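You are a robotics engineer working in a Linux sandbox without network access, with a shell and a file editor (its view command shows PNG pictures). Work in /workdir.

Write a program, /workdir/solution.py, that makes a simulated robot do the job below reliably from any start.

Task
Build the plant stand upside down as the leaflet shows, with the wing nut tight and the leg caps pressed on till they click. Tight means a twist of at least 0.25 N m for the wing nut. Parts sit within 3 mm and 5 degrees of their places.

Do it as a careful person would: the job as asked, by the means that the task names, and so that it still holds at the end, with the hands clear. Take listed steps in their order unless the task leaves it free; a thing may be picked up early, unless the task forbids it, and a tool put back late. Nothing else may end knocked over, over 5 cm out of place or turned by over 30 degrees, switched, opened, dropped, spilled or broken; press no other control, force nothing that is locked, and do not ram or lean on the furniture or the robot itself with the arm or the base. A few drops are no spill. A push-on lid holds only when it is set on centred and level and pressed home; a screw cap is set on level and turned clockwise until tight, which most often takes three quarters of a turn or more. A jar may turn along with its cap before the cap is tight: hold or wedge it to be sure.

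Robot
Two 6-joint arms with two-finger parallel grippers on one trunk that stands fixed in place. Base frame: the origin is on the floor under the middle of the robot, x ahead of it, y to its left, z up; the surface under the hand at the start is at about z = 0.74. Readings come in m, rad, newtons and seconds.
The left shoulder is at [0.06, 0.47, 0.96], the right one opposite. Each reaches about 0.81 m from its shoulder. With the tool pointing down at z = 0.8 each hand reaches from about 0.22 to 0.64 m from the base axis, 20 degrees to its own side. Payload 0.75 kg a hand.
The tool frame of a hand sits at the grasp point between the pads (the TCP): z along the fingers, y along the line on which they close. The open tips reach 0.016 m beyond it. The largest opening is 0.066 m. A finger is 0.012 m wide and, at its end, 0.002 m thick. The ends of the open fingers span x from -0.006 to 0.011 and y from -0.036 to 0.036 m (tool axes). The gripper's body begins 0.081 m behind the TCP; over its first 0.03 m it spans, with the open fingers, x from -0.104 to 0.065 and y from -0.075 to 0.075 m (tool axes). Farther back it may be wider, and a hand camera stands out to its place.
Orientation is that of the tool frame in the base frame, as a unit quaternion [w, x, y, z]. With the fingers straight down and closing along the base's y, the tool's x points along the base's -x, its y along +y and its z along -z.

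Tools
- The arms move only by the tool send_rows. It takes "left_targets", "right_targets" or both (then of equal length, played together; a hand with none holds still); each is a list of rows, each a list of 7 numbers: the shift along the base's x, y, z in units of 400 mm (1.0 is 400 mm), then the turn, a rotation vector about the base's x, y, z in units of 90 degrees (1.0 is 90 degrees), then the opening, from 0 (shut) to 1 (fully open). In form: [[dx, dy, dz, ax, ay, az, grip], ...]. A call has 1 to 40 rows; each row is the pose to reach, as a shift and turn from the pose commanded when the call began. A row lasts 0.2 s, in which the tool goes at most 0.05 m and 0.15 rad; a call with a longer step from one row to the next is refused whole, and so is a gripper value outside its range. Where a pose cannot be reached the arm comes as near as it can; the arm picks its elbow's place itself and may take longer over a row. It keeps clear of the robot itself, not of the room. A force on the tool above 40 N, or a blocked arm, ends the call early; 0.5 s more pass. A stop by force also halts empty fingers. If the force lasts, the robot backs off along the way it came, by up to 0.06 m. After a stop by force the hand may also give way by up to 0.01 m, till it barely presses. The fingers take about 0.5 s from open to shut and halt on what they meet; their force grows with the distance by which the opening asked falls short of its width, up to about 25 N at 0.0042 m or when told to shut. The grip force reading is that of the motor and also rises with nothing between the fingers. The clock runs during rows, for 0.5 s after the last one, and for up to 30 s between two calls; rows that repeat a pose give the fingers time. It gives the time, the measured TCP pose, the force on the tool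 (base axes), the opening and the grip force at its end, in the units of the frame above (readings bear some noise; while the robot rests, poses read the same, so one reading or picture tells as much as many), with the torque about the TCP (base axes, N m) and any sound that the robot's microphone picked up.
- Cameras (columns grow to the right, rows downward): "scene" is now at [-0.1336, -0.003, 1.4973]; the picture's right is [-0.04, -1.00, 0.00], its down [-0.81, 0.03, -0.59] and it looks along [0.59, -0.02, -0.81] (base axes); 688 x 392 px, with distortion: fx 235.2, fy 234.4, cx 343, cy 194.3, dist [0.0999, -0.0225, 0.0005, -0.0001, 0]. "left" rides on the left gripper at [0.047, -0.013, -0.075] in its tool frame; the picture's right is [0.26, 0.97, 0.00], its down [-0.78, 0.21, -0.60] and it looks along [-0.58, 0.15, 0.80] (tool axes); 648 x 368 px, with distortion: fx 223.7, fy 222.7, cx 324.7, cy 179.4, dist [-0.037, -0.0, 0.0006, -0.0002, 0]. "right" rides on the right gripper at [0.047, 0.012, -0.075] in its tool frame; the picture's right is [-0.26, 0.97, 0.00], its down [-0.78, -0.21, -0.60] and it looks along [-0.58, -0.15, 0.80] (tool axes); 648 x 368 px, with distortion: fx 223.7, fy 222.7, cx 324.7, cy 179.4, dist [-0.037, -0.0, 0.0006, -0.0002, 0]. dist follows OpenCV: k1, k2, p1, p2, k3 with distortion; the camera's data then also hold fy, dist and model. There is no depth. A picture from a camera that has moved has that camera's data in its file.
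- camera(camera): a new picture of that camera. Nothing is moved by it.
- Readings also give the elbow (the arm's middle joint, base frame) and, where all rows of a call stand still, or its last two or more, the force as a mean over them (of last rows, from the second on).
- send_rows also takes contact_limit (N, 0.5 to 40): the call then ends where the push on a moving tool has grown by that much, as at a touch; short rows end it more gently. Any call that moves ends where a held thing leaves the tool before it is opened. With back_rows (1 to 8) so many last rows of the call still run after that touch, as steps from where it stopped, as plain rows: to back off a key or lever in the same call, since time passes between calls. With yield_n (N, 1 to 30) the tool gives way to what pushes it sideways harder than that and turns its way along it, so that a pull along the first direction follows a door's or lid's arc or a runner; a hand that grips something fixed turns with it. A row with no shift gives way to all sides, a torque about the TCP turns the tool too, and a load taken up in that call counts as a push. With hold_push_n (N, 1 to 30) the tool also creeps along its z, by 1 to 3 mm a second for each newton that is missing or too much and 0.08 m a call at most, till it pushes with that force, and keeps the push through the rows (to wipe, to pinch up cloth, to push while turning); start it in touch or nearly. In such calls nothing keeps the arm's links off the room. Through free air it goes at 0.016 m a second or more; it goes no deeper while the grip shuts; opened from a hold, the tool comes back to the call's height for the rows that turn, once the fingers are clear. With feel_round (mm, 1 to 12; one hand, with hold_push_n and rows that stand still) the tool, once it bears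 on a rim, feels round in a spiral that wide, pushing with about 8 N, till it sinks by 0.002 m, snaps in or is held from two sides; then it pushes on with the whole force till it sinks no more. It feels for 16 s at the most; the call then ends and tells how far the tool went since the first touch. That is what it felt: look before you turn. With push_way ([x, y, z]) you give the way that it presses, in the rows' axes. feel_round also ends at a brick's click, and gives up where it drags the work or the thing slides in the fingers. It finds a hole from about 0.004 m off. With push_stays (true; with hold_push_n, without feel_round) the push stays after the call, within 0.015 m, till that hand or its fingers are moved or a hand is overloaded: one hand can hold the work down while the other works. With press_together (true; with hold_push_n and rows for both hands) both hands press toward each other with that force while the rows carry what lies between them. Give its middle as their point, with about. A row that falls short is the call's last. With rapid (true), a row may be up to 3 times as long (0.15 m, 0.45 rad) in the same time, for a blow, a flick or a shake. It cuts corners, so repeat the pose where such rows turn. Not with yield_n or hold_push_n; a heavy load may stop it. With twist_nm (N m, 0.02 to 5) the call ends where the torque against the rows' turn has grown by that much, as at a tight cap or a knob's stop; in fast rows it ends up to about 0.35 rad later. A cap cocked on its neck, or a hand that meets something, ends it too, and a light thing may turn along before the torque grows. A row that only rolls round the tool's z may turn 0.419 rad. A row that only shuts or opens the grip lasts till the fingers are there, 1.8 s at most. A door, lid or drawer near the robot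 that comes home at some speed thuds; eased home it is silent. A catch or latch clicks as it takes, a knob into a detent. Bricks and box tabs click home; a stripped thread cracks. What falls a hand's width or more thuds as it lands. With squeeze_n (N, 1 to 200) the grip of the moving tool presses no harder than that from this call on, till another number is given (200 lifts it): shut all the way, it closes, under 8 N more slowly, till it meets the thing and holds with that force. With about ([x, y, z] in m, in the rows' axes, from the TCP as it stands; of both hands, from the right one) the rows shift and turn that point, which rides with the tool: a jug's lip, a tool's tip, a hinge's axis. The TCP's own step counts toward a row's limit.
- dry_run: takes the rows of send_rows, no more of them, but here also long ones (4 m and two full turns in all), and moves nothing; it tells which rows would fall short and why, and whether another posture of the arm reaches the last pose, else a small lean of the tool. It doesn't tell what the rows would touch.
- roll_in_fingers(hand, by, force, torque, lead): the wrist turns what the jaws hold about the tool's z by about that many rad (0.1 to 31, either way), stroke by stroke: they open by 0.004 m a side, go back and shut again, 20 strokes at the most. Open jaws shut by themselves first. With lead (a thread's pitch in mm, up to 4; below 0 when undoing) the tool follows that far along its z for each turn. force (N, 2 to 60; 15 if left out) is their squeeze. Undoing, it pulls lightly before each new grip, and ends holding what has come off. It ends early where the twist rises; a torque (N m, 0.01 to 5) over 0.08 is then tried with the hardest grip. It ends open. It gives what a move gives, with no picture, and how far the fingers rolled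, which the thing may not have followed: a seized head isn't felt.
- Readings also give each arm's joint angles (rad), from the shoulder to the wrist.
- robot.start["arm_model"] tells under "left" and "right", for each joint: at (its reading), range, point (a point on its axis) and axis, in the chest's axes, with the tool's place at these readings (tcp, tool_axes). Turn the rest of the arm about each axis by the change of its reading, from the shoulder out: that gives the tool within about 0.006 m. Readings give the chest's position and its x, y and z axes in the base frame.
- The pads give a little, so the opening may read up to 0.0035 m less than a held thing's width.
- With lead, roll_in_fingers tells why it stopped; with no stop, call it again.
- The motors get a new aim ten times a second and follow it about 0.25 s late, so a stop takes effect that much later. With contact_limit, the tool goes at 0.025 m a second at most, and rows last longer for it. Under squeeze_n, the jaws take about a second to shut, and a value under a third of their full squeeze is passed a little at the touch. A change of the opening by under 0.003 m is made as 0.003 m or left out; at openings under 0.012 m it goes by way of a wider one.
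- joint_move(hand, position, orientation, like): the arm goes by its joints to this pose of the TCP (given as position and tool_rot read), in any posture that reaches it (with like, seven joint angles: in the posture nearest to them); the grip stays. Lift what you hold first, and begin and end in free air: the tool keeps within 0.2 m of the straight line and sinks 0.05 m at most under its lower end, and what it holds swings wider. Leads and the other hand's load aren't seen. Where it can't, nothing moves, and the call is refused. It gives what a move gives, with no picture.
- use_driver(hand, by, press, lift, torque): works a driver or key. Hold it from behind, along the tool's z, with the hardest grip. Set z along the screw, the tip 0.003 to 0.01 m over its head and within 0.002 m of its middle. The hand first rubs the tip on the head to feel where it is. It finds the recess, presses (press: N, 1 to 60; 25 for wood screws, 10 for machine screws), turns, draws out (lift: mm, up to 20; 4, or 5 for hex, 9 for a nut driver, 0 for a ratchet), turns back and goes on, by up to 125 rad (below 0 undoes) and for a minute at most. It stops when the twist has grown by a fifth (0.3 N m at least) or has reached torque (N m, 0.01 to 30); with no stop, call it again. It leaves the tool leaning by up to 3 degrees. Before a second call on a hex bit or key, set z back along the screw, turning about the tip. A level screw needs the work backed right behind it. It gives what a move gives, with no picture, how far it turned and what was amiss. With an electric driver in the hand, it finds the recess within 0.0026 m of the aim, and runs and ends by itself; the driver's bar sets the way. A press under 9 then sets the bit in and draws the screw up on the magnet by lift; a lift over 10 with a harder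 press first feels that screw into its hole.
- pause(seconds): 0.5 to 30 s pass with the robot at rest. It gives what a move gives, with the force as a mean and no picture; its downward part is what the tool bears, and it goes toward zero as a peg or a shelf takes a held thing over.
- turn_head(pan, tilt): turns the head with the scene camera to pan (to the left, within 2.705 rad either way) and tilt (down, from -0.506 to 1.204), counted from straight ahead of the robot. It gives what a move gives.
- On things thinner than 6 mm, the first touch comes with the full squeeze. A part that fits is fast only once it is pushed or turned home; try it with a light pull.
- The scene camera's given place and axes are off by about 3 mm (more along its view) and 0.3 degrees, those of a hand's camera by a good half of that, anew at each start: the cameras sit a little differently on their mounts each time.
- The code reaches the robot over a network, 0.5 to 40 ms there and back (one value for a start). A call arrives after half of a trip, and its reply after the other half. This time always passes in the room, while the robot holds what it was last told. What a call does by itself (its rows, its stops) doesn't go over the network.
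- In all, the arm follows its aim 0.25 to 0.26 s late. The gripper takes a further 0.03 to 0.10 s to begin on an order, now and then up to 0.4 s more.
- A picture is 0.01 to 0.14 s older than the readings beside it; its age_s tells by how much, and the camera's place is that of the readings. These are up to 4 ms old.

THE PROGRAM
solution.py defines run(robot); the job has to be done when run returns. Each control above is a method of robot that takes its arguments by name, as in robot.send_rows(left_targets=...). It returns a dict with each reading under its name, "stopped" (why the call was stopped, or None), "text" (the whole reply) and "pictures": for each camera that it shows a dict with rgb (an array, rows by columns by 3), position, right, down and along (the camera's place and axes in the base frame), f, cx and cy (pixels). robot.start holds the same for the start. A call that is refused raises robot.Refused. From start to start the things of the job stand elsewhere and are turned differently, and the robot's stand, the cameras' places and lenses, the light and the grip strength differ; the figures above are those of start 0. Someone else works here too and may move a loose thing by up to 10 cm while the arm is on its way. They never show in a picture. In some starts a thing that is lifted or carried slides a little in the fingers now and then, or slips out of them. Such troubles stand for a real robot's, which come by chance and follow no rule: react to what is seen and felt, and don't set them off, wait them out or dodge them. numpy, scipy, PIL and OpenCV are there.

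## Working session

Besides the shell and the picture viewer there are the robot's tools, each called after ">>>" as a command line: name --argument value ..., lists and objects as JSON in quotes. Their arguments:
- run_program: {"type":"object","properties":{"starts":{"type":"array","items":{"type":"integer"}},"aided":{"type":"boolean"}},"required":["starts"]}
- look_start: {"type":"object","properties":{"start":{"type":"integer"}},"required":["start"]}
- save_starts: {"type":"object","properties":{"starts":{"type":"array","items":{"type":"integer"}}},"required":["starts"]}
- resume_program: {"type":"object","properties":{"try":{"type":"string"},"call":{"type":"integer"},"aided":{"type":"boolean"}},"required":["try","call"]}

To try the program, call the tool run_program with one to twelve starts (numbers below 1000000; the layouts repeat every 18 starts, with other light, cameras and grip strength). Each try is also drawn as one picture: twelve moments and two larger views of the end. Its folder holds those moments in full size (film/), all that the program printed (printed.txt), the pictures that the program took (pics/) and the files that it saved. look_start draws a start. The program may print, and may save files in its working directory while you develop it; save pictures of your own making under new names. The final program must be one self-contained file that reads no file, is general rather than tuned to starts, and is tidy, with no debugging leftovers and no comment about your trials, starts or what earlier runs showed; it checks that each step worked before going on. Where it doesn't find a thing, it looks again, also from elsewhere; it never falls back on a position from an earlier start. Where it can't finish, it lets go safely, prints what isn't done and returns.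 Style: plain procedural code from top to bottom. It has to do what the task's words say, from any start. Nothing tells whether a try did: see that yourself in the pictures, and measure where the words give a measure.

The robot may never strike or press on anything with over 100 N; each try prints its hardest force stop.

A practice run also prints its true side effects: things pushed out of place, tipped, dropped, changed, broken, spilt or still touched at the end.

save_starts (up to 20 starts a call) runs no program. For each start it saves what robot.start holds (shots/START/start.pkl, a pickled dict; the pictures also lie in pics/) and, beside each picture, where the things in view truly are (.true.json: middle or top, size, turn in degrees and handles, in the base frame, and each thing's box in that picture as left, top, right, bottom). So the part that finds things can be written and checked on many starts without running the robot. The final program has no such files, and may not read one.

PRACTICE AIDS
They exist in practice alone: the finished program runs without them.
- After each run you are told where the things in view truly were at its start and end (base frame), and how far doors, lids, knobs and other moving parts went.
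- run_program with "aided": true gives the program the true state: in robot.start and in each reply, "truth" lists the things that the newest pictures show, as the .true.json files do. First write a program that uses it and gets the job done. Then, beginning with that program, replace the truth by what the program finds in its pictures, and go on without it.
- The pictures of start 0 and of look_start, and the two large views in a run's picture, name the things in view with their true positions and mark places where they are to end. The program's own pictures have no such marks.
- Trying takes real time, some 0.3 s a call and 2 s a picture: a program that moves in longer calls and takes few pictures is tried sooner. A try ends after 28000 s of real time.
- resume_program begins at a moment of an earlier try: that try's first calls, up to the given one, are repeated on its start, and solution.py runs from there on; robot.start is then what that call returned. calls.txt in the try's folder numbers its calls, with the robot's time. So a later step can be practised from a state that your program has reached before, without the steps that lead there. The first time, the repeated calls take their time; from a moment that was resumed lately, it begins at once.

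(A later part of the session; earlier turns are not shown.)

>>> run_program --starts '[72,73,74,75,77,78,79,80,82,84,85,88]' --aided true

```text
start 72: the program ran to its end; ended at 737 s after 246 calls; force stops 0; side effects: none; picture: runs/021_start72/film.png
truly, at the start (base frame, m): oak top middle [0.486, -0.124, 0.764], turned 17.0 degrees; short gold leg middle [0.348, 0.148, 0.8], turned -111.0 degrees; short gold leg middle [0.325, -0.562, 0.8], turned 140.0 degrees; short gold leg middle [0.499, -0.385, 0.8], turned -90.0 degrees; short gold leg middle [0.495, 0.159, 0.8], turned -159.0 degrees; clamp disc middle [0.326, 0.296, 0.748], turned 9.0 degrees; leg cap middle [0.295, -0.368, 0.75], turned -114.0 degrees; leg cap middle [0.266, -0.261, 0.75], turned -3.0 degrees; leg cap middle [0.315, -0.306, 0.75], turned 44.0 degrees; leg cap middle [0.626, -0.364, 0.75], turned 89.0 degrees; wing nut middle [0.502, 0.375, 0.753], turned -33.0 degrees
truly, at the end (base frame, m): oak top middle [0.384, -0.002, 0.764], turned 17.0 degrees; short gold leg middle [0.462, 0.278, 0.8], turned -89.0 degrees; short gold leg middle [0.325, -0.562, 0.8], turned 140.0 degrees; short gold leg middle [0.499, -0.385, 0.8], turned -90.0 degrees; short gold leg middle [0.404, 0.389, 0.8], turned -116.0 degrees; clamp disc middle [0.326, 0.296, 0.748], turned 9.0 degrees; leg cap middle [0.295, -0.368, 0.75], turned -114.0 degrees; leg cap middle [0.322, -0.005, 0.77], turned 19.0 degrees; leg cap middle [0.444, -0.001, 0.77], turned 65.0 degrees; leg cap middle [0.626, -0.364, 0.75], turned 89.0 degrees; wing nut middle [0.502, 0.375, 0.753], turned -33.0 degrees; stop pin middle [0.32, 0.89, 0.77], turned -90.0 degrees; stop pin middle [0.37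, 0.89, 0.77], turned -90.0 degrees; stop pin middle [0.42, 0.89, 0.77], turned -90.0 degrees; stop pin middle [0.32, 0.94, 0.77], turned -90.0 degrees; pin holder middle [0.37, 0.915, 0.751], turned -90.0 degrees
Stopped, because the cap cannot be reached. Not done: sharing out the caps, a leg, a leg, a leg, a leg, the disc, the wing nut, a cap, a cap, a cap, a cap.
14 setbacks

start 73: the program ran to its end; ended at 602 s after 276 calls; force stops 0; side effects: none; picture: runs/021_start73/film.png
truly, at the start (base frame, m): oak top middle [0.465, -0.134, 0.764], turned 177.0 degrees; short gold leg middle [0.388, 0.083, 0.8], turned -83.0 degrees; short gold leg middle [0.398, -0.399, 0.8], turned -109.0 degrees; short gold leg middle [0.479, -0.608, 0.8], turned -116.0 degrees; short gold leg middle [0.588, 0.099, 0.8], turned -42.0 degrees; clamp disc middle [0.53, 0.287, 0.748], turned 69.0 degrees; leg cap middle [0.38, -0.495, 0.75], turned -80.0 degrees; leg cap middle [0.54, -0.321, 0.75], turned -76.0 degrees; leg cap middle [0.337, -0.554, 0.75], turned -172.0 degrees; leg cap middle [0.549, -0.405, 0.75], turned -96.0 degrees; wing nut middle [0.375, 0.218, 0.753], turned 81.0 degrees; leaflet middle [0.794, -0.037, 0.873], turned -95.0 degrees
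truly, at the end (base frame, m): oak top middle [0.371, 0.004, 0.764], turned -179.0 degrees; short gold leg middle [0.428, 0.061, 0.82], turned -179.0 degrees; short gold leg middle [0.398, -0.399, 0.8], turned -109.0 degrees; short gold leg middle [0.479, -0.608, 0.8], turned -116.0 degrees; short gold leg middle [0.539, -0.211, 0.8], turned 3.0 degrees; clamp disc middle [0.53, 0.287, 0.748], turned 69.0 degrees; leg cap middle [0.38, -0.495, 0.75], turned -80.0 degrees; leg cap middle [0.321, 0.228, 0.75], turned -31.0 degrees; leg cap middle [0.337, -0.554, 0.75], turned -172.0 degrees; leg cap middle [0.462, 0.395, 0.75], turned -5.0 degrees; wing nut middle [0.375, 0.218, 0.753], turned 81.0 degrees; stop pin middle [0.37, 0.84, 0.77], turned -90.0 degrees; stop pin middle [0.42, 0.84, 0.77], turned -90.0 degrees; stop pin middle [0.37, 0.89, 0.77], turned -90.0 degrees; stop pin middle [0.47, 0.84, 0.77], turned -90.0 degrees; pin holder middle [0.42, 0.865, 0.751], turned -90.0 degrees
Stopped, because the leg cannot be reached. Not done: a leg, a leg, a leg, the disc, the wing nut, a cap, a cap, a cap, a cap.
8 setbacks

start 74: the program ran to its end; ended at 2014 s after 1060 calls; force stops 0; side effects: none; picture: runs/021_start74/film.png
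truly, at the start (base frame, m): oak top middle [0.533, -0.041, 0.764], turned -87.0 degrees; short gold leg middle [0.468, 0.184, 0.8], turned -40.0 degrees; short gold leg middle [0.6, -0.415, 0.8], turned -84.0 degrees; short gold leg middle [0.494, -0.232, 0.8], turned -86.0 degrees; short gold leg middle [0.659, 0.263, 0.8], turned 30.0 degrees; clamp disc middle [0.471, 0.399, 0.748], turned -49.0 degrees; leg cap middle [0.531, -0.554, 0.75], turned 26.0 degrees; leg cap middle [0.408, -0.386, 0.75], turned -124.0 degrees; leg cap middle [0.375, -0.237, 0.75], turned -146.0 degrees; leg cap middle [0.594, -0.201, 0.75], turned 165.0 degrees; wing nut middle [0.642, 0.449, 0.753], turned 118.0 degrees
truly, at the end (base frame, m): oak top middle [0.428, 0.033, 0.764], turned -86.0 degrees; short gold leg middle [0.481, 0.095, 0.82], turned -176.0 degrees; short gold leg middle [0.488, -0.02, 0.82], turned 94.0 degrees; short gold leg middle [0.375, -0.027, 0.82], turned 4.0 degrees; short gold leg middle [0.368, 0.087, 0.82], turned -86.0 degrees; clamp disc middle [0.428, 0.034, 0.771], turned -122.0 degrees; leg cap middle [0.338, -0.069, 0.876], turned 93.0 degrees; leg cap middle [0.531, -0.058, 0.876], turned 4.0 degrees; leg cap middle [0.519, 0.137, 0.876], turned 4.0 degrees; leg cap middle [0.325, 0.125, 0.876], turned 94.0 degrees; wing nut middle [0.428, 0.033, 0.791], turned 164.0 degrees; stop pin middle [0.42, 0.94, 0.77], turned -90.0 degrees
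solution.py:546: RuntimeWarning: Mean of empty slice.
  scores = maps[direction, pixels[..., 1], pixels[..., 0]].mean(1)
  ret = um.true_divide(
The stand is built.
8 setbacks

start 75: the program ran to its end; ended at 1546 s after 973 calls; force stops 0; side effects: none; picture: runs/021_start75/film.png
truly, at the start (base frame, m): oak top middle [0.479, -0.057, 0.764], turned -9.0 degrees; short gold leg middle [0.395, 0.19, 0.8], turned -162.0 degrees; short gold leg middle [0.411, -0.323, 0.8], turned 91.0 degrees; short gold leg middle [0.612, -0.35, 0.8], turned 96.0 degrees; short gold leg middle [0.544, 0.24, 0.8], turned -74.0 degrees; clamp disc middle [0.365, 0.326, 0.748], turned -5.0 degrees; leg cap middle [0.552, -0.472, 0.75], turned -105.0 degrees; leg cap middle [0.567, -0.241, 0.75], turned -141.0 degrees; leg cap middle [0.39, -0.445, 0.75], turned 80.0 degrees; leg cap middle [0.439, -0.404, 0.75], turned -156.0 degrees; wing nut middle [0.717, 0.327, 0.753], turned -14.0 degrees
truly, at the end (base frame, m): oak top middle [0.386, 0.033, 0.764], turned -9.0 degrees; short gold leg middle [0.45, 0.081, 0.82], turned 171.0 degrees; short gold leg middle [0.411, -0.323, 0.8], turned 91.0 degrees; short gold leg middle [0.612, -0.35, 0.8], turned 96.0 degrees; short gold leg middle [0.496, 0.224, 0.8], turned -76.0 degrees; clamp disc middle [0.365, 0.326, 0.748], turned -5.0 degrees; leg cap middle [0.552, -0.472, 0.75], turned -105.0 degrees; leg cap middle [0.405, 0.228, 0.75], turned -78.0 degrees; leg cap middle [0.39, -0.445, 0.75], turned 80.0 degrees; leg cap middle [0.41, 0.453, 0.75], turned -111.0 degrees; wing nut middle [0.717, 0.327, 0.753], turned -14.0 degrees; stop pin middle [0.37, 0.89, 0.77], turned -90.0 degrees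; stop pin middle [0.42, 0.89, 0.77], turned -90.0 degrees; stop pin middle [0.47, 0.89, 0.77], turned -90.0 degrees; stop pin middle [0.37, 0.94, 0.77], turned -90.0 degrees; pin holder middle [0.42, 0.915, 0.751], turned -90.0 degrees
Stopped, because the leg does not go on. Not done: a leg, a leg, a leg, the disc, the wing nut, a cap, a cap, a cap, a cap.
8 setbacks

start 77: the program ran to its end; ended at 1398 s after 642 calls; force stops 2, the hardest at 55 N; side effects: none; picture: runs/021_start77/film.png
truly, at the start (base frame, m): oak top middle [0.41, 0.075, 0.764], turned -90.0 degrees; short gold leg middle [0.34, 0.26, 0.8], turned -87.0 degrees; short gold leg middle [0.335, -0.165, 0.8], turned -16.0 degrees; short gold leg middle [0.491, -0.155, 0.8], turned 92.0 degrees; short gold leg middle [0.515, 0.294, 0.8], turned 113.0 degrees; clamp disc middle [0.365, 0.561, 0.748], turned -106.0 degrees; leg cap middle [0.558, -0.327, 0.75], turned 116.0 degrees; leg cap middle [0.37, -0.303, 0.75], turned 82.0 degrees; leg cap middle [0.33, -0.259, 0.75], turned -170.0 degrees; leg cap middle [0.315, -0.394, 0.75], turned 27.0 degrees; wing nut middle [0.247, 0.464, 0.753], turned -98.0 degrees; leaflet middle [0.703, 0.037, 0.873], turned -91.0 degrees
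truly, at the end (base frame, m): oak top middle [0.36, 0.022, 0.764], turned -91.0 degrees; short gold leg middle [0.417, 0.078, 0.82], turned 179.0 degrees; short gold leg middle [0.416, -0.035, 0.82], turned 90.0 degrees; short gold leg middle [0.302, -0.035, 0.82], turned -1.0 degrees; short gold leg middle [0.303, 0.079, 0.82], turned -91.0 degrees; clamp disc middle [0.36, 0.021, 0.771], turned -174.0 degrees; leg cap middle [0.558, -0.327, 0.75], turned 116.0 degrees; leg cap middle [0.434, 0.092, 0.774], turned 63.0 degrees; leg cap middle [0.427, 0.045, 0.773], turned -167.0 degrees; leg cap middle [0.315, -0.394, 0.75], turned 27.0 degrees; wing nut middle [0.319, 0.001, 0.772], turned 122.0 degrees
Stopped, because the nut is not to be seen. Not done: the wing nut, a cap, a cap, a cap, a cap.
12 setbacks

start 78: the program ran to its end; ended at 266 s after 96 calls; force stops 0; side effects: none; picture: runs/021_start78/film.png
truly, at the start (base frame, m): oak top middle [0.39, 0.008, 0.764], turned -90.0 degrees; short gold leg middle [0.28, 0.255, 0.8], turned -73.0 degrees; short gold leg middle [0.468, -0.33, 0.8], turned -94.0 degrees; short gold leg middle [0.31, -0.211, 0.8], turned 86.0 degrees; short gold leg middle [0.451, 0.251, 0.8], turned -6.0 degrees; clamp disc middle [0.246, 0.493, 0.748], turned 127.0 degrees; leg cap middle [0.267, -0.369, 0.75], turned 103.0 degrees; leg cap middle [0.218, 0.023, 0.75], turned -28.0 degrees; leg cap middle [0.457, -0.192, 0.75], turned 78.0 degrees; leg cap middle [0.403, -0.431, 0.75], turned -77.0 degrees; wing nut middle [0.395, 0.372, 0.753], turned 44.0 degrees; leaflet middle [0.691, -0.081, 0.873], turned -92.0 degrees
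truly, at the end (base frame, m): oak top middle [0.37, 0.0, 0.764], turned -90.0 degrees; short gold leg middle [0.28, 0.255, 0.8], turned -73.0 degrees; short gold leg middle [0.401, -0.528, 0.8], turned -139.0 degrees; short gold leg middle [0.489, -0.432, 0.8], turned 18.0 degrees; short gold leg middle [0.451, 0.251, 0.8], turned -6.0 degrees; clamp disc middle [0.246, 0.493, 0.748], turned 127.0 degrees; leg cap middle [0.267, -0.369, 0.75], turned 103.0 degrees; leg cap middle [0.218, 0.023, 0.75], turned -28.0 degrees; leg cap middle [0.457, -0.192, 0.75], turned 78.0 degrees; leg cap middle [0.403, -0.431, 0.75], turned -77.0 degrees; wing nut middle [0.395, 0.372, 0.753], turned 44.0 degrees
Stopped, because the cap cannot be reached. Not done: sharing out the caps, a leg, a leg, a leg, a leg, the disc, the wing nut, a cap, a cap, a cap, a cap.
8 setbacks

start 79: the program ran to its end; ended at 1373 s after 427 calls; force stops 0; side effects: none; picture: runs/021_start79/film.png
truly, at the start (base frame, m): oak top middle [0.449, 0.046, 0.764], turned -35.0 degrees; short gold leg middle [0.322, 0.329, 0.8], turned -180.0 degrees; short gold leg middle [0.437, -0.227, 0.8], turned 112.0 degrees; short gold leg middle [0.595, -0.377, 0.8], turned -133.0 degrees; short gold leg middle [0.589, 0.457, 0.8], turned 48.0 degrees; clamp disc middle [0.368, 0.46, 0.748], turned 174.0 degrees; leg cap middle [0.532, -0.163, 0.75], turned 40.0 degrees; leg cap middle [0.632, -0.171, 0.75], turned 24.0 degrees; leg cap middle [0.289, -0.492, 0.75], turned -129.0 degrees; wing nut middle [0.489, 0.246, 0.753], turned -7.0 degrees
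truly, at the end (base frame, m): oak top middle [0.415, 0.086, 0.764], turned -39.0 degrees; short gold leg middle [0.481, 0.116, 0.829], turned 117.0 degrees; short gold leg middle [0.437, -0.227, 0.8], turned 112.0 degrees; short gold leg middle [0.595, -0.377, 0.8], turned -133.0 degrees; short gold leg middle [0.589, 0.457, 0.8], turned 48.0 degrees; clamp disc middle [0.368, 0.46, 0.748], turned 174.0 degrees; leg cap middle [0.516, 0.313, 0.75], turned 107.0 degrees; leg cap middle [0.459, 0.314, 0.75], turned 92.0 degrees; leg cap middle [0.289, -0.492, 0.75], turned -129.0 degrees; leg cap middle [0.55, -0.277, 0.75], turned -20.0 degrees; wing nut middle [0.489, 0.246, 0.753], turned -7.0 degrees
Stopped, because the leg is not to be seen. Not done: a leg, a leg, a leg, a leg, the disc, the wing nut, a cap, a cap, a cap, a cap.
9 setbacks

start 80: the program ran to its end; ended at 2112 s after 738 calls; force stops 0; side effects: none; picture: runs/021_start80/film.png
truly, at the start (base frame, m): oak top middle [0.4, 0.032, 0.764], turned -86.0 degrees; short gold leg middle [0.37, 0.254, 0.8], turned 33.0 degrees; short gold leg middle [0.414, -0.216, 0.8], turned -101.0 degrees; short gold leg middle [0.572, -0.235, 0.8], turned 123.0 degrees; short gold leg middle [0.528, 0.258, 0.8], turned -126.0 degrees; clamp disc middle [0.377, 0.47, 0.748], turned -121.0 degrees; leg cap middle [0.301, -0.179, 0.75], turned 169.0 degrees; leg cap middle [0.328, -0.321, 0.75], turned -158.0 degrees; leg cap middle [0.423, -0.348, 0.75], turned 67.0 degrees; leg cap middle [0.302, -0.46, 0.75], turned -63.0 degrees; wing nut middle [0.509, 0.378, 0.753], turned -30.0 degrees; leaflet middle [0.758, 0.002, 0.873], turned -93.0 degrees
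truly, at the end (base frame, m): oak top middle [0.365, -0.01, 0.764], turned -86.0 degrees; short gold leg middle [0.418, 0.052, 0.82], turned -176.0 degrees; short gold leg middle [0.427, -0.062, 0.82], turned 94.0 degrees; short gold leg middle [0.313, -0.07, 0.82], turned 4.0 degrees; short gold leg middle [0.305, 0.043, 0.82], turned -86.0 degrees; clamp disc middle [0.365, -0.009, 0.771], turned 174.0 degrees; leg cap middle [0.456, 0.202, 0.75], turned -166.0 degrees; leg cap middle [0.287, 0.203, 0.75], turned -90.0 degrees; leg cap middle [0.423, -0.348, 0.75], turned 67.0 degrees; leg cap middle [0.302, -0.46, 0.75], turned -63.0 degrees; wing nut middle [0.365, -0.01, 0.8], turned 117.0 degrees
Stopped, because the nut is not to be seen. Not done: the wing nut, a cap, a cap, a cap, a cap.
9 setbacks

start 82: the program ran to its end; ended at 360 s after 136 calls; force stops 0; side effects: none; picture: runs/021_start82/film.png
truly, at the start (base frame, m): oak top middle [0.474, -0.06, 0.764], turned 77.0 degrees; short gold leg middle [0.39, 0.202, 0.8], turned -91.0 degrees; short gold leg middle [0.43, -0.307, 0.8], turned 21.0 degrees; short gold leg middle [0.689, -0.444, 0.8], turned -111.0 degrees; short gold leg middle [0.688, 0.243, 0.8], turned -127.0 degrees; clamp disc middle [0.518, 0.369, 0.748], turned -136.0 degrees; leg cap middle [0.559, -0.284, 0.75], turned 70.0 degrees; leg cap middle [0.504, -0.483, 0.75], turned 176.0 degrees; leg cap middle [0.619, -0.248, 0.75], turned 94.0 degrees; leg cap middle [0.369, -0.44, 0.75], turned -63.0 degrees; wing nut middle [0.545, 0.256, 0.753], turned -111.0 degrees
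truly, at the end (base frame, m): oak top middle [0.399, 0.049, 0.764], turned 75.0 degrees; short gold leg middle [0.402, 0.282, 0.8], turned -113.0 degrees; short gold leg middle [0.43, -0.307, 0.8], turned 21.0 degrees; short gold leg middle [0.54, -0.559, 0.8], turned -135.0 degrees; short gold leg middle [0.688, 0.243, 0.8], turned -127.0 degrees; clamp disc middle [0.518, 0.369, 0.748], turned -136.0 degrees; leg cap middle [0.348, 0.02, 0.77], turned 116.0 degrees; leg cap middle [0.504, -0.483, 0.75], turned 176.0 degrees; leg cap middle [0.619, -0.248, 0.75], turned 94.0 degrees; leg cap middle [0.369, -0.44, 0.75], turned -63.0 degrees; wing nut middle [0.545, 0.256, 0.753], turned -111.0 degrees; stop pin middle [0.37, 0.89, 0.77], turned -90.0 degrees; stop pin middle [0.42, 0.89, 0.77], turned -90.0 degrees; stop pin middle [0.47, 0.89, 0.77], turned -90.0 degrees; stop pin middle [0.37, 0.94, 0.77], turned -90.0 degrees; pin holder middle [0.42, 0.915, 0.751], turned -90.0 degrees
Stopped, because the cap cannot be reached. Not done: sharing out the caps, a leg, a leg, a leg, a leg, the disc, the wing nut, a cap, a cap, a cap, a cap.
8 setbacks

start 84: the program ran to its end; ended at 373 s after 116 calls; force stops 0; side effects: none; picture: runs/021_start84/film.png
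truly, at the start (base frame, m): oak top middle [0.537, 0.084, 0.764], turned -100.0 degrees; short gold leg middle [0.388, 0.396, 0.8], turned -109.0 degrees; short gold leg middle [0.408, -0.193, 0.8], turned 125.0 degrees; short gold leg middle [0.677, -0.224, 0.8], turned 171.0 degrees; short gold leg middle [0.618, 0.3, 0.8], turned -76.0 degrees; clamp disc middle [0.464, 0.568, 0.748], turned -85.0 degrees; leg cap middle [0.476, -0.374, 0.75], turned 114.0 degrees; leg cap middle [0.453, -0.423, 0.75], turned 95.0 degrees; leg cap middle [0.511, -0.247, 0.75], turned -79.0 degrees; leg cap middle [0.511, -0.291, 0.75], turned -74.0 degrees; wing nut middle [0.618, 0.428, 0.753], turned 71.0 degrees
truly, at the end (base frame, m): oak top middle [0.395, 0.038, 0.764], turned -107.0 degrees; short gold leg middle [0.388, 0.396, 0.8], turned -109.0 degrees; short gold leg middle [0.408, -0.193, 0.8], turned 125.0 degrees; short gold leg middle [0.677, -0.224, 0.8], turned 171.0 degrees; short gold leg middle [0.618, 0.3, 0.8], turned -76.0 degrees; clamp disc middle [0.464, 0.568, 0.748], turned -85.0 degrees; leg cap middle [0.476, -0.374, 0.75], turned 114.0 degrees; leg cap middle [0.453, -0.423, 0.75], turned 95.0 degrees; leg cap middle [0.511, -0.247, 0.75], turned -79.0 degrees; leg cap middle [0.511, -0.291, 0.75], turned -74.0 degrees; wing nut middle [0.618, 0.428, 0.753], turned 71.0 degrees
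Stopped, because the cap is not where it was. Not done: sharing out the caps, a leg, a leg, a leg, a leg, the disc, the wing nut, a cap, a cap, a cap, a cap.
8 setbacks

start 85: the program ran to its end; ended at 1349 s after 676 calls; force stops 0; side effects: none; picture: runs/021_start85/film.png
truly, at the start (base frame, m): oak top middle [0.42, 0.034, 0.764], turned -100.0 degrees; short gold leg middle [0.351, 0.256, 0.8], turned 3.0 degrees; short gold leg middle [0.323, -0.213, 0.8], turned -148.0 degrees; short gold leg middle [0.52, -0.265, 0.8], turned 1.0 degrees; short gold leg middle [0.508, 0.306, 0.8], turned 2.0 degrees; clamp disc middle [0.433, 0.454, 0.748], turned 172.0 degrees; leg cap middle [0.418, -0.284, 0.75], turned 84.0 degrees; leg cap middle [0.441, -0.357, 0.75], turned 120.0 degrees; leg cap middle [0.344, -0.375, 0.75], turned -123.0 degrees; leg cap middle [0.284, -0.436, 0.75], turned 7.0 degrees; wing nut middle [0.656, 0.329, 0.753], turned 149.0 degrees; leaflet middle [0.77, 0.008, 0.873], turned -90.0 degrees
truly, at the end (base frame, m): oak top middle [0.38, 0.024, 0.764], turned -98.0 degrees; short gold leg middle [0.444, 0.073, 0.82], turned 172.0 degrees; short gold leg middle [0.428, -0.04, 0.82], turned 82.0 degrees; short gold leg middle [0.316, -0.023, 0.82], turned -8.0 degrees; short gold leg middle [0.332, 0.089, 0.82], turned -98.0 degrees; clamp disc middle [0.38, 0.024, 0.771], turned 117.0 degrees; leg cap middle [0.489, 0.107, 0.876], turned 171.0 degrees; leg cap middle [0.27, -0.057, 0.876], turned 170.0 degrees; leg cap middle [0.298, 0.134, 0.876], turned -98.0 degrees; leg cap middle [0.462, -0.085, 0.876], turned 82.0 degrees; wing nut middle [0.38, 0.024, 0.791], turned 160.0 degrees
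The stand is built.
2 setbacks

start 88: the program ran to its end; ended at 1194 s after 602 calls; force stops 0; side effects: none; picture: runs/021_start88/film.png
truly, at the start (base frame, m): oak top middle [0.381, 0.032, 0.764], turned -87.0 degrees; short gold leg middle [0.596, 0.369, 0.8], turned -86.0 degrees; short gold leg middle [0.559, -0.315, 0.8], turned 86.0 degrees; short gold leg middle [0.554, -0.198, 0.8], turned 1.0 degrees; short gold leg middle [0.444, 0.284, 0.8], turned -76.0 degrees; clamp disc middle [0.396, 0.436, 0.748], turned 14.0 degrees; leg cap middle [0.364, -0.472, 0.75], turned -112.0 degrees; leg cap middle [0.457, -0.348, 0.75], turned -23.0 degrees; leg cap middle [0.266, -0.195, 0.75], turned 168.0 degrees; leg cap middle [0.599, -0.409, 0.75], turned -5.0 degrees; wing nut middle [0.305, 0.295, 0.753], turned 48.0 degrees; leaflet middle [0.739, 0.077, 0.873], turned -85.0 degrees
truly, at the end (base frame, m): oak top middle [0.366, -0.012, 0.764], turned -88.0 degrees; short gold leg middle [0.306, 0.042, 0.82], turned -87.0 degrees; short gold leg middle [0.311, -0.072, 0.82], turned 2.0 degrees; short gold leg middle [0.426, -0.067, 0.82], turned 92.0 degrees; short gold leg middle [0.421, 0.046, 0.82], turned -178.0 degrees; clamp disc middle [0.366, -0.012, 0.771], turned -51.0 degrees; leg cap middle [0.467, -0.106, 0.876], turned -88.0 degrees; leg cap middle [0.265, 0.08, 0.876], turned 4.0 degrees; leg cap middle [0.459, 0.088, 0.876], turned -178.0 degrees; leg cap middle [0.273, -0.114, 0.876], turned 92.0 degrees; wing nut middle [0.366, -0.012, 0.791], turned 144.0 degrees
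The stand is built.
1 setbacks
```

```bash
cd /workdir && for s in 72 78 82 84; do echo "#### $s"; awk '!s[$0]++' runs/021_start$s/notes.txt | cut -c1-170 | head -52; done
```

```text
#### 72
mount 0.93
mount 0.98
== get_bearings call 3 t 0
  found top [ 0.484 -0.118  0.77 ] 17 tilt 0.01 314 0.83
  found leg [ 0.465 -0.344  0.74 ] -89 tilt 0.0 260 0.89
  found leg [0.329 0.204 0.74 ] -111 tilt 0.0 254 0.89
  found leg [ 0.385 -0.557  0.74 ] 139 tilt 0.0 292 1.0
  found leg [0.523 0.216 0.74 ] -159 tilt 0.0 287 0.98
  found disc [0.329 0.3   0.74 ] 1 tilt 0.0 156 0.98
  calib 223 0.85 1.9 [ -2.8 -14.4  -1.   38.6  -3.8   8.1]
  calib 291 0.9 3.1 [-14.7 -17.6   2.2  62.   -6.  -36.6]
  calib 242 0.76 3.5 [-17.  -19.1  10.   69.2  -9.9 -49.6]
  calib 258 0.8 3.4 [-17.1 -20.   11.7  68.9 -10.3 -51.4]
  calib 277 0.83 3.4 [-17.3 -20.8  12.7  69.  -11.  -51.5]
  calib 231 0.97 1.6 [  9.5 -12.5 -15.1 -28.4   5.6   3.8]
  calib 265 0.77 1.5 [ 12.5 -24.3   8.  -24.4  -7.9  12. ]
  calib 314 0.93 3.5 [ 12.6 -14.1  -6.6 -24.4  -6.3  19.3]
  calib 287 0.93 4.9 [ 12.2  -5.  -21.4 -24.6  -0.   17. ]
  calib 318 0.91 7.0 [ 12.   -7.6 -14.  -25.4  -9.8  17.5]
SETBACK the top is not where it was call 35
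== get_bearings call 35 t 5
  found top [ 0.484 -0.118  0.769] 17 tilt 0.01 321 0.85
  calib 237 0.95 1.9 [ 13.  -13.3 -13.1 -26.7   6.1  16.9]
  calib 267 0.78 1.8 [ 14.6 -22.4   5.4 -23.9  -5.6  18.8]
  calib 315 0.9 3.7 [ 13.3 -14.2  -6.6 -24.   -6.4  22.2]
  calib 307 0.92 4.0 [ 12.7  -5.8 -20.  -24.4  -0.3  18.9]
  calib 331 0.91 6.3 [ 12.4  -8.9 -12.  -25.1 -10.   19.7]
SETBACK the top is not where it was call 52
== get_bearings call 52 t 7
  calib 231 0.94 1.8 [ 12.9 -14.  -12.3 -25.8   2.1  19.3]
  calib 270 0.78 1.8 [ 11.9 -23.3   6.4 -23.8  -8.6  12.5]
  calib 314 0.9 3.7 [ 13.  -12.1  -9.8 -23.8  -5.   22.3]
  calib 307 0.92 4.1 [ 12.5  -3.7 -23.1 -24.5   1.   19. ]
  calib 326 0.89 6.8 [ 12.1  -6.9 -14.6 -25.3  -9.3  19.5]
SETBACK the top is not where it was call 69
== get_bearings call 69 t 9
  found top [ 0.484 -0.118  0.769] 17 tilt 0.01 323 0.85
  calib 213 0.93 1.6 [ 12.3 -12.9 -11.6 -24.7   2.7  18.8]
  calib 267 0.77 1.7 [ 12.2 -19.1   1.1 -22.6  -6.1  14.4]
  calib 304 0.9 5.7 [ 12.3 -16.9  -2.2 -23.6 -10.4  21.9]
  calib 279 0.87 5.2 [ 11.9  -7.5 -17.  -25.2  -4.1  19.4]
  calib 319 0.9 6.6 [ 11.8  -8.4 -13.1 -25.9 -10.7  20.3]
SETBACK the top is not where it was call 85
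== get_bearings call 85 t 11
  found top [ 0.484 -0.118  0.769] 17 tilt 0.01 325 0.86
  calib 244 0.96 1.9 [ 13.8 -14.2 -11.8 -28.5   3.3  20.4]
  calib 275 0.95 2.1 [ 12.5 -15.8 -13.3 -27.8   7.9  18. ]
  calib 314 0.92 4.8 [ 13.8 -15.2  -9.7 -29.4  -5.3  28.8]
  calib 304 0.92 5.3 [ 13.4  -6.3 -22.7 -30.7   0.9  27. ]
  calib 329 0.9 6.2 [ 13.2  -7.8 -16.1 -29.7  -9.   25.7]
SETBACK the top is not where it was call 102
== get_bearings call 102 t 13
#### 78
mount 1.0
mount 0.99
== get_bearings call 3 t 0
  found top [0.4   0.01  0.753] 0 tilt 0.0 327 0.93
  found leg [0.416 0.217 0.74 ] -6 tilt 0.0 261 0.89
  found leg [0.238 0.283 0.74 ] -73 tilt 0.0 256 0.91
  found leg [ 0.353 -0.252  0.74 ] 85 tilt 0.0 239 0.9
  found leg [ 0.437 -0.287  0.74 ] -93 tilt 0.0 226 0.86
  found disc [0.252 0.492 0.74 ] -1 tilt 0.0 120 0.75
  calib 245 0.97 1.1 [  2.3  10.8   2.1   8.4 -31.8 -46.6]
  calib 306 0.86 2.2 [  4.7   6.5  12.2   3.9 -32.7 -49.3]
  calib 271 0.91 3.7 [  3.2   9.7  -0.8   1.8 -19.  -46.7]
  calib 250 0.88 3.7 [  3.   10.1  -1.1   1.5 -19.  -46.8]
  calib 305 0.93 3.7 [  2.7  11.7  -2.8   1.8 -18.5 -50.6]
  calib 208 0.94 0.7 [ -2.5  11.4   1.8 -14.  -10.3  28.9]
  calib 302 0.92 1.3 [ -1.8   1.9  23.3 -13.6 -22.3  32.1]
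  calib 296 0.96 2.8 [-3.5 10.4  5.  -6.3 -9.9 23.2]
  calib 325 0.96 2.4 [-5.3  8.8  7.4 -4.6 -7.7 21.4]
  calib 281 0.95 2.7 [-4.2 11.7  1.8 -3.9 -2.9 23.1]
  found cap [0.224 0.024 0.74 ] -29 tilt 0.0 92 0.94
  found cap [ 0.458 -0.194  0.74 ] -13 tilt 0.0 92 0.94
  found cap [ 0.404 -0.432  0.74 ] 16 tilt 0.0 99 0.99
  found cap [ 0.268 -0.371  0.74 ] 15 tilt 0.0 85 0.89
  found nut [0.398 0.374 0.74 ] 44 tilt 0.0 89 0.8
== place_top call 43 t 7
site [0.37 0.  ] 2 0.552 now 0.573 []
 took left top [0.395 0.009 0.76 ] lean 0.01 op 0.009 [-0.7  0.  -1.8] call 49
  slid 1 4.5 steps 2 lag [-16.1  -1.2   2.8  -9.5  -1.8  -0.8] [ 6.1 -0.2 -1. ]
== gather_legs call 56 t 7
== share_caps call 56 t 7
 relocate right cap to [0.317 0.017 0.76 ]
SETBACK the cap needs another grasp call 60
== share_caps call 60 t 8
 relocate right leg to [ 0.461 -0.485  0.74 ]
 took right leg [ 0.346 -0.256  0.74 ] lean 0.0 op 0.0157 [-0.6 -0.4  0.2] call 68
  hold leg 156 0.92 [ -0.7  -0.4   2.1 -22.8 -13.4  -5.6]
 relocate right leg to [ 0.403 -0.473  0.74 ]
 took right leg [ 0.429 -0.29   0.74 ] lean 0.0 op 0.0157 [-0.1 -0.3  1.1] call 85
  hold leg 143 0.86 [ -0.2  -0.3  -0.4 -12.2 -24.2  -2.7]
  hold leg 170 0.91 [ -0.1  -9.2  -0.3 -78.3  26.1   4.2]
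SETBACK the cap cannot be reached call 95
== share_caps call 95 t 11
== withdraw call 95 t 11
#### 82
mount 1.0
== get_bearings call 3 t 0
  found top [ 0.477 -0.051  0.752] -13 tilt 0.0 335 0.95
  found leg [ 0.667 -0.381  0.74 ] -113 tilt 0.0 262 0.95
  found leg [0.353 0.251 0.74 ] -91 tilt 0.0 262 0.93
  found leg [ 0.407 -0.349  0.74 ] 21 tilt 0.0 248 0.86
  found leg [0.682 0.309 0.74 ] -126 tilt 0.0 255 0.89
  found disc [0.516 0.375 0.74 ] 0 tilt 0.0 145 0.91
  calib 203 0.93 1.2 [  7.4   8.6   7.5  -4.7 -16.2 -32.4]
  calib 260 0.9 1.0 [ 10.   16.4 -11.3  -7.2  -1.5 -19.4]
  calib 288 0.93 1.8 [ 10.7   8.4   3.5 -11.4  -5.2 -19.1]
  calib 305 0.91 1.8 [ 10.7   8.7   3.5 -11.2  -5.7 -17.9]
  calib 324 0.92 1.7 [ 10.6   8.4   5.3 -12.   -6.8 -17. ]
  calib 208 0.94 2.1 [ -5.6   8.7   0.9  42.7 -24.3 -56.9]
  calib 313 0.96 2.4 [-10.4   7.9   1.6  47.1 -17.5 -67.2]
  calib 327 0.96 2.4 [-11.1   9.4  -1.1  48.5 -15.4 -74. ]
  calib 274 0.95 3.3 [-10.3  11.4  -4.8  47.5 -11.4 -72.5]
  calib 302 0.9 3.4 [-10.7   9.8  -2.3  48.1 -11.5 -71.5]
  found nut [0.545 0.257 0.74 ] 68 tilt 0.0 117 0.89
  found cap [ 0.559 -0.28   0.734] -19 tilt 0.01 87 0.9
  found cap [ 0.619 -0.244  0.733] 5 tilt 0.01 86 0.89
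  found cap [ 0.371 -0.437  0.74 ] 29 tilt 0.0 89 0.91
  found cap [ 0.506 -0.48   0.74 ] -5 tilt 0.0 90 1.0
== place_top call 55 t 8
site [0.4  0.05] 2 0.577 now inf ['leg']
 relocate left leg to [0.381 0.335 0.74 ]
 took left leg [0.35  0.245 0.74 ] lean 0.0 op 0.0157 [ 0.1 -0.5  0.2] call 64
site [0.4  0.05] 2 0.577 now inf []
 took right top [ 0.473 -0.057  0.753] lean 0.3 op 0.009 [-1.5 -0.  -0.2] call 81
  slid 1 2.9 steps 7 lag [ 1.6 -6.2 -3.1 -2.3 -4.5 -0.4] [-4.6 -5.9 -8.2]
  hold top 79 0.87 [ -1.   -2.9   2.    1.8  -0.2 -31. ]
== gather_legs call 93 t 9
== share_caps call 93 t 9
 relocate right cap to [0.345 0.021 0.753]
 took right cap [ 0.559 -0.281  0.734] lean 0.02 op 0.0221 [-0.1  0.5 -0.2] call 101
 drag right leg to [ 0.54  -0.501  0.74 ]
tight way right -0.03
 took right leg [ 0.667 -0.388  0.74 ] lean 0.3 op 0.0157 [ 0.1  0.4 -0. ] call 121
  slid 1 1.9 steps 9 lag [-6.2 10.3  6.7 -0.8 -1.   8.5] [ 2.   0.9 -0.5]
SETBACK the cap cannot be reached call 135
== share_caps call 135 t 14
== withdraw call 135 t 14
#### 84
mount 0.99
mount 0.97
== get_bearings call 3 t 0
  found top [0.542 0.087 0.76 ] -10 tilt 0.0 353 0.93
  found leg [0.369 0.451 0.74 ] -109 tilt 0.0 252 0.87
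  found leg [ 0.47  -0.201  0.74 ] 125 tilt 0.0 231 0.87
  found leg [0.578 0.334 0.74 ] -77 tilt 0.0 241 0.89
  found leg [ 0.73  -0.189  0.74 ] 171 tilt 0.0 277 0.95
  found disc [0.471 0.572 0.74 ] 0 tilt 0.0 131 0.91
  calib 268 0.9 2.3 [ 11.1  -1.6  -5.6 -46.2  20.  -81.8]
  calib 287 0.97 2.7 [ 16.2  -8.4   2.5 -53.6  19.9 -67.8]
  calib 262 0.89 2.6 [ 17.1  -8.9   3.8 -51.6  18.7 -64.3]
  calib 280 0.86 2.6 [ 16.5  -9.    4.4 -51.2  18.3 -65.9]
  calib 313 0.93 2.6 [ 16.3 -10.1   5.7 -51.5  17.5 -67. ]
  calib 239 0.89 1.3 [  1.4   1.    3.9 -25.4  20.4 -20.6]
  calib 300 0.91 1.4 [  3.4   0.9   4.  -28.1  25.1 -17.1]
  calib 324 0.96 1.4 [  4.1   2.2   0.3 -27.4  28.1 -13.9]
  calib 217 0.86 1.5 [  4.5   0.7   2.4 -28.3  29.  -11.3]
  calib 315 0.91 1.5 [  4.4   0.2   3.6 -28.   28.9 -11.7]
  found cap [ 0.448 -0.427  0.74 ] 4 tilt 0.0 92 0.93
  found cap [ 0.505 -0.249  0.74 ] 11 tilt 0.0 60 0.91
  found cap [ 0.471 -0.377  0.74 ] 22 tilt 0.0 81 0.82
  found cap [ 0.505 -0.293  0.74 ] 14 tilt 0.0 54 0.9
  found nut [0.614 0.427 0.74 ] 72 tilt 0.0 93 0.83
== place_top call 45 t 7
site [0.39 0.04] 2 0.57 now inf []
 took left top [0.533 0.082 0.76 ] lean 0.15 op 0.0091 [ 1.1 -0.1  2.7] call 54
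  slid 1 2.5 steps 8 lag [ -6.  -24.6  -0.4  -5.2  -2.5   0.7] [ 3.7 -2.9 -2.1]
  hold top 76 0.89 [   3.6   -1.3    2.    -3.7   -8.3 -110.9]
== gather_legs call 67 t 7
== share_caps call 67 t 7
 relocate right cap to [0.331 0.039 0.76 ]
  see cap 29 0.53 [  0.6  -0.8  -0.    0.1   2.9 145.9]
SETBACK the cap is not where it was call 71
== share_caps call 71 t 7
  found cap [ 0.504 -0.251  0.74 ] 14 tilt 0.0 62 0.78
  see cap 32 0.58 [ 1.6  0.6 -0.9 -0.1 -5.9 67.6]
SETBACK the cap is not where it was call 77
== share_caps call 77 t 9
  found cap [ 0.505 -0.25   0.74 ] 10 tilt 0.0 66 0.8
  see cap 32 0.58 [-0.1 -0.3  0.8 -0.   5.5 10.4]
SETBACK the cap is not where it was call 85
== share_caps call 85 t 10
  found cap [ 0.504 -0.251  0.74 ] 13 tilt 0.0 57 0.73
  see cap 33 0.6 [  2.2   0.6  -0.5   0.1  -3.9 102.6]
SETBACK the cap is not where it was call 91
== share_caps call 91 t 11
  found cap [ 0.503 -0.251  0.74 ] 15 tilt 0.0 56 0.71
  see cap 36 0.65 [ 2.6  0.5  0.2  0.4 -3.7 87.2]
SETBACK the cap is not where it was call 97
== share_caps call 97 t 12
  found cap [ 0.505 -0.251  0.74 ] 11 tilt 0.0 74 0.91
```

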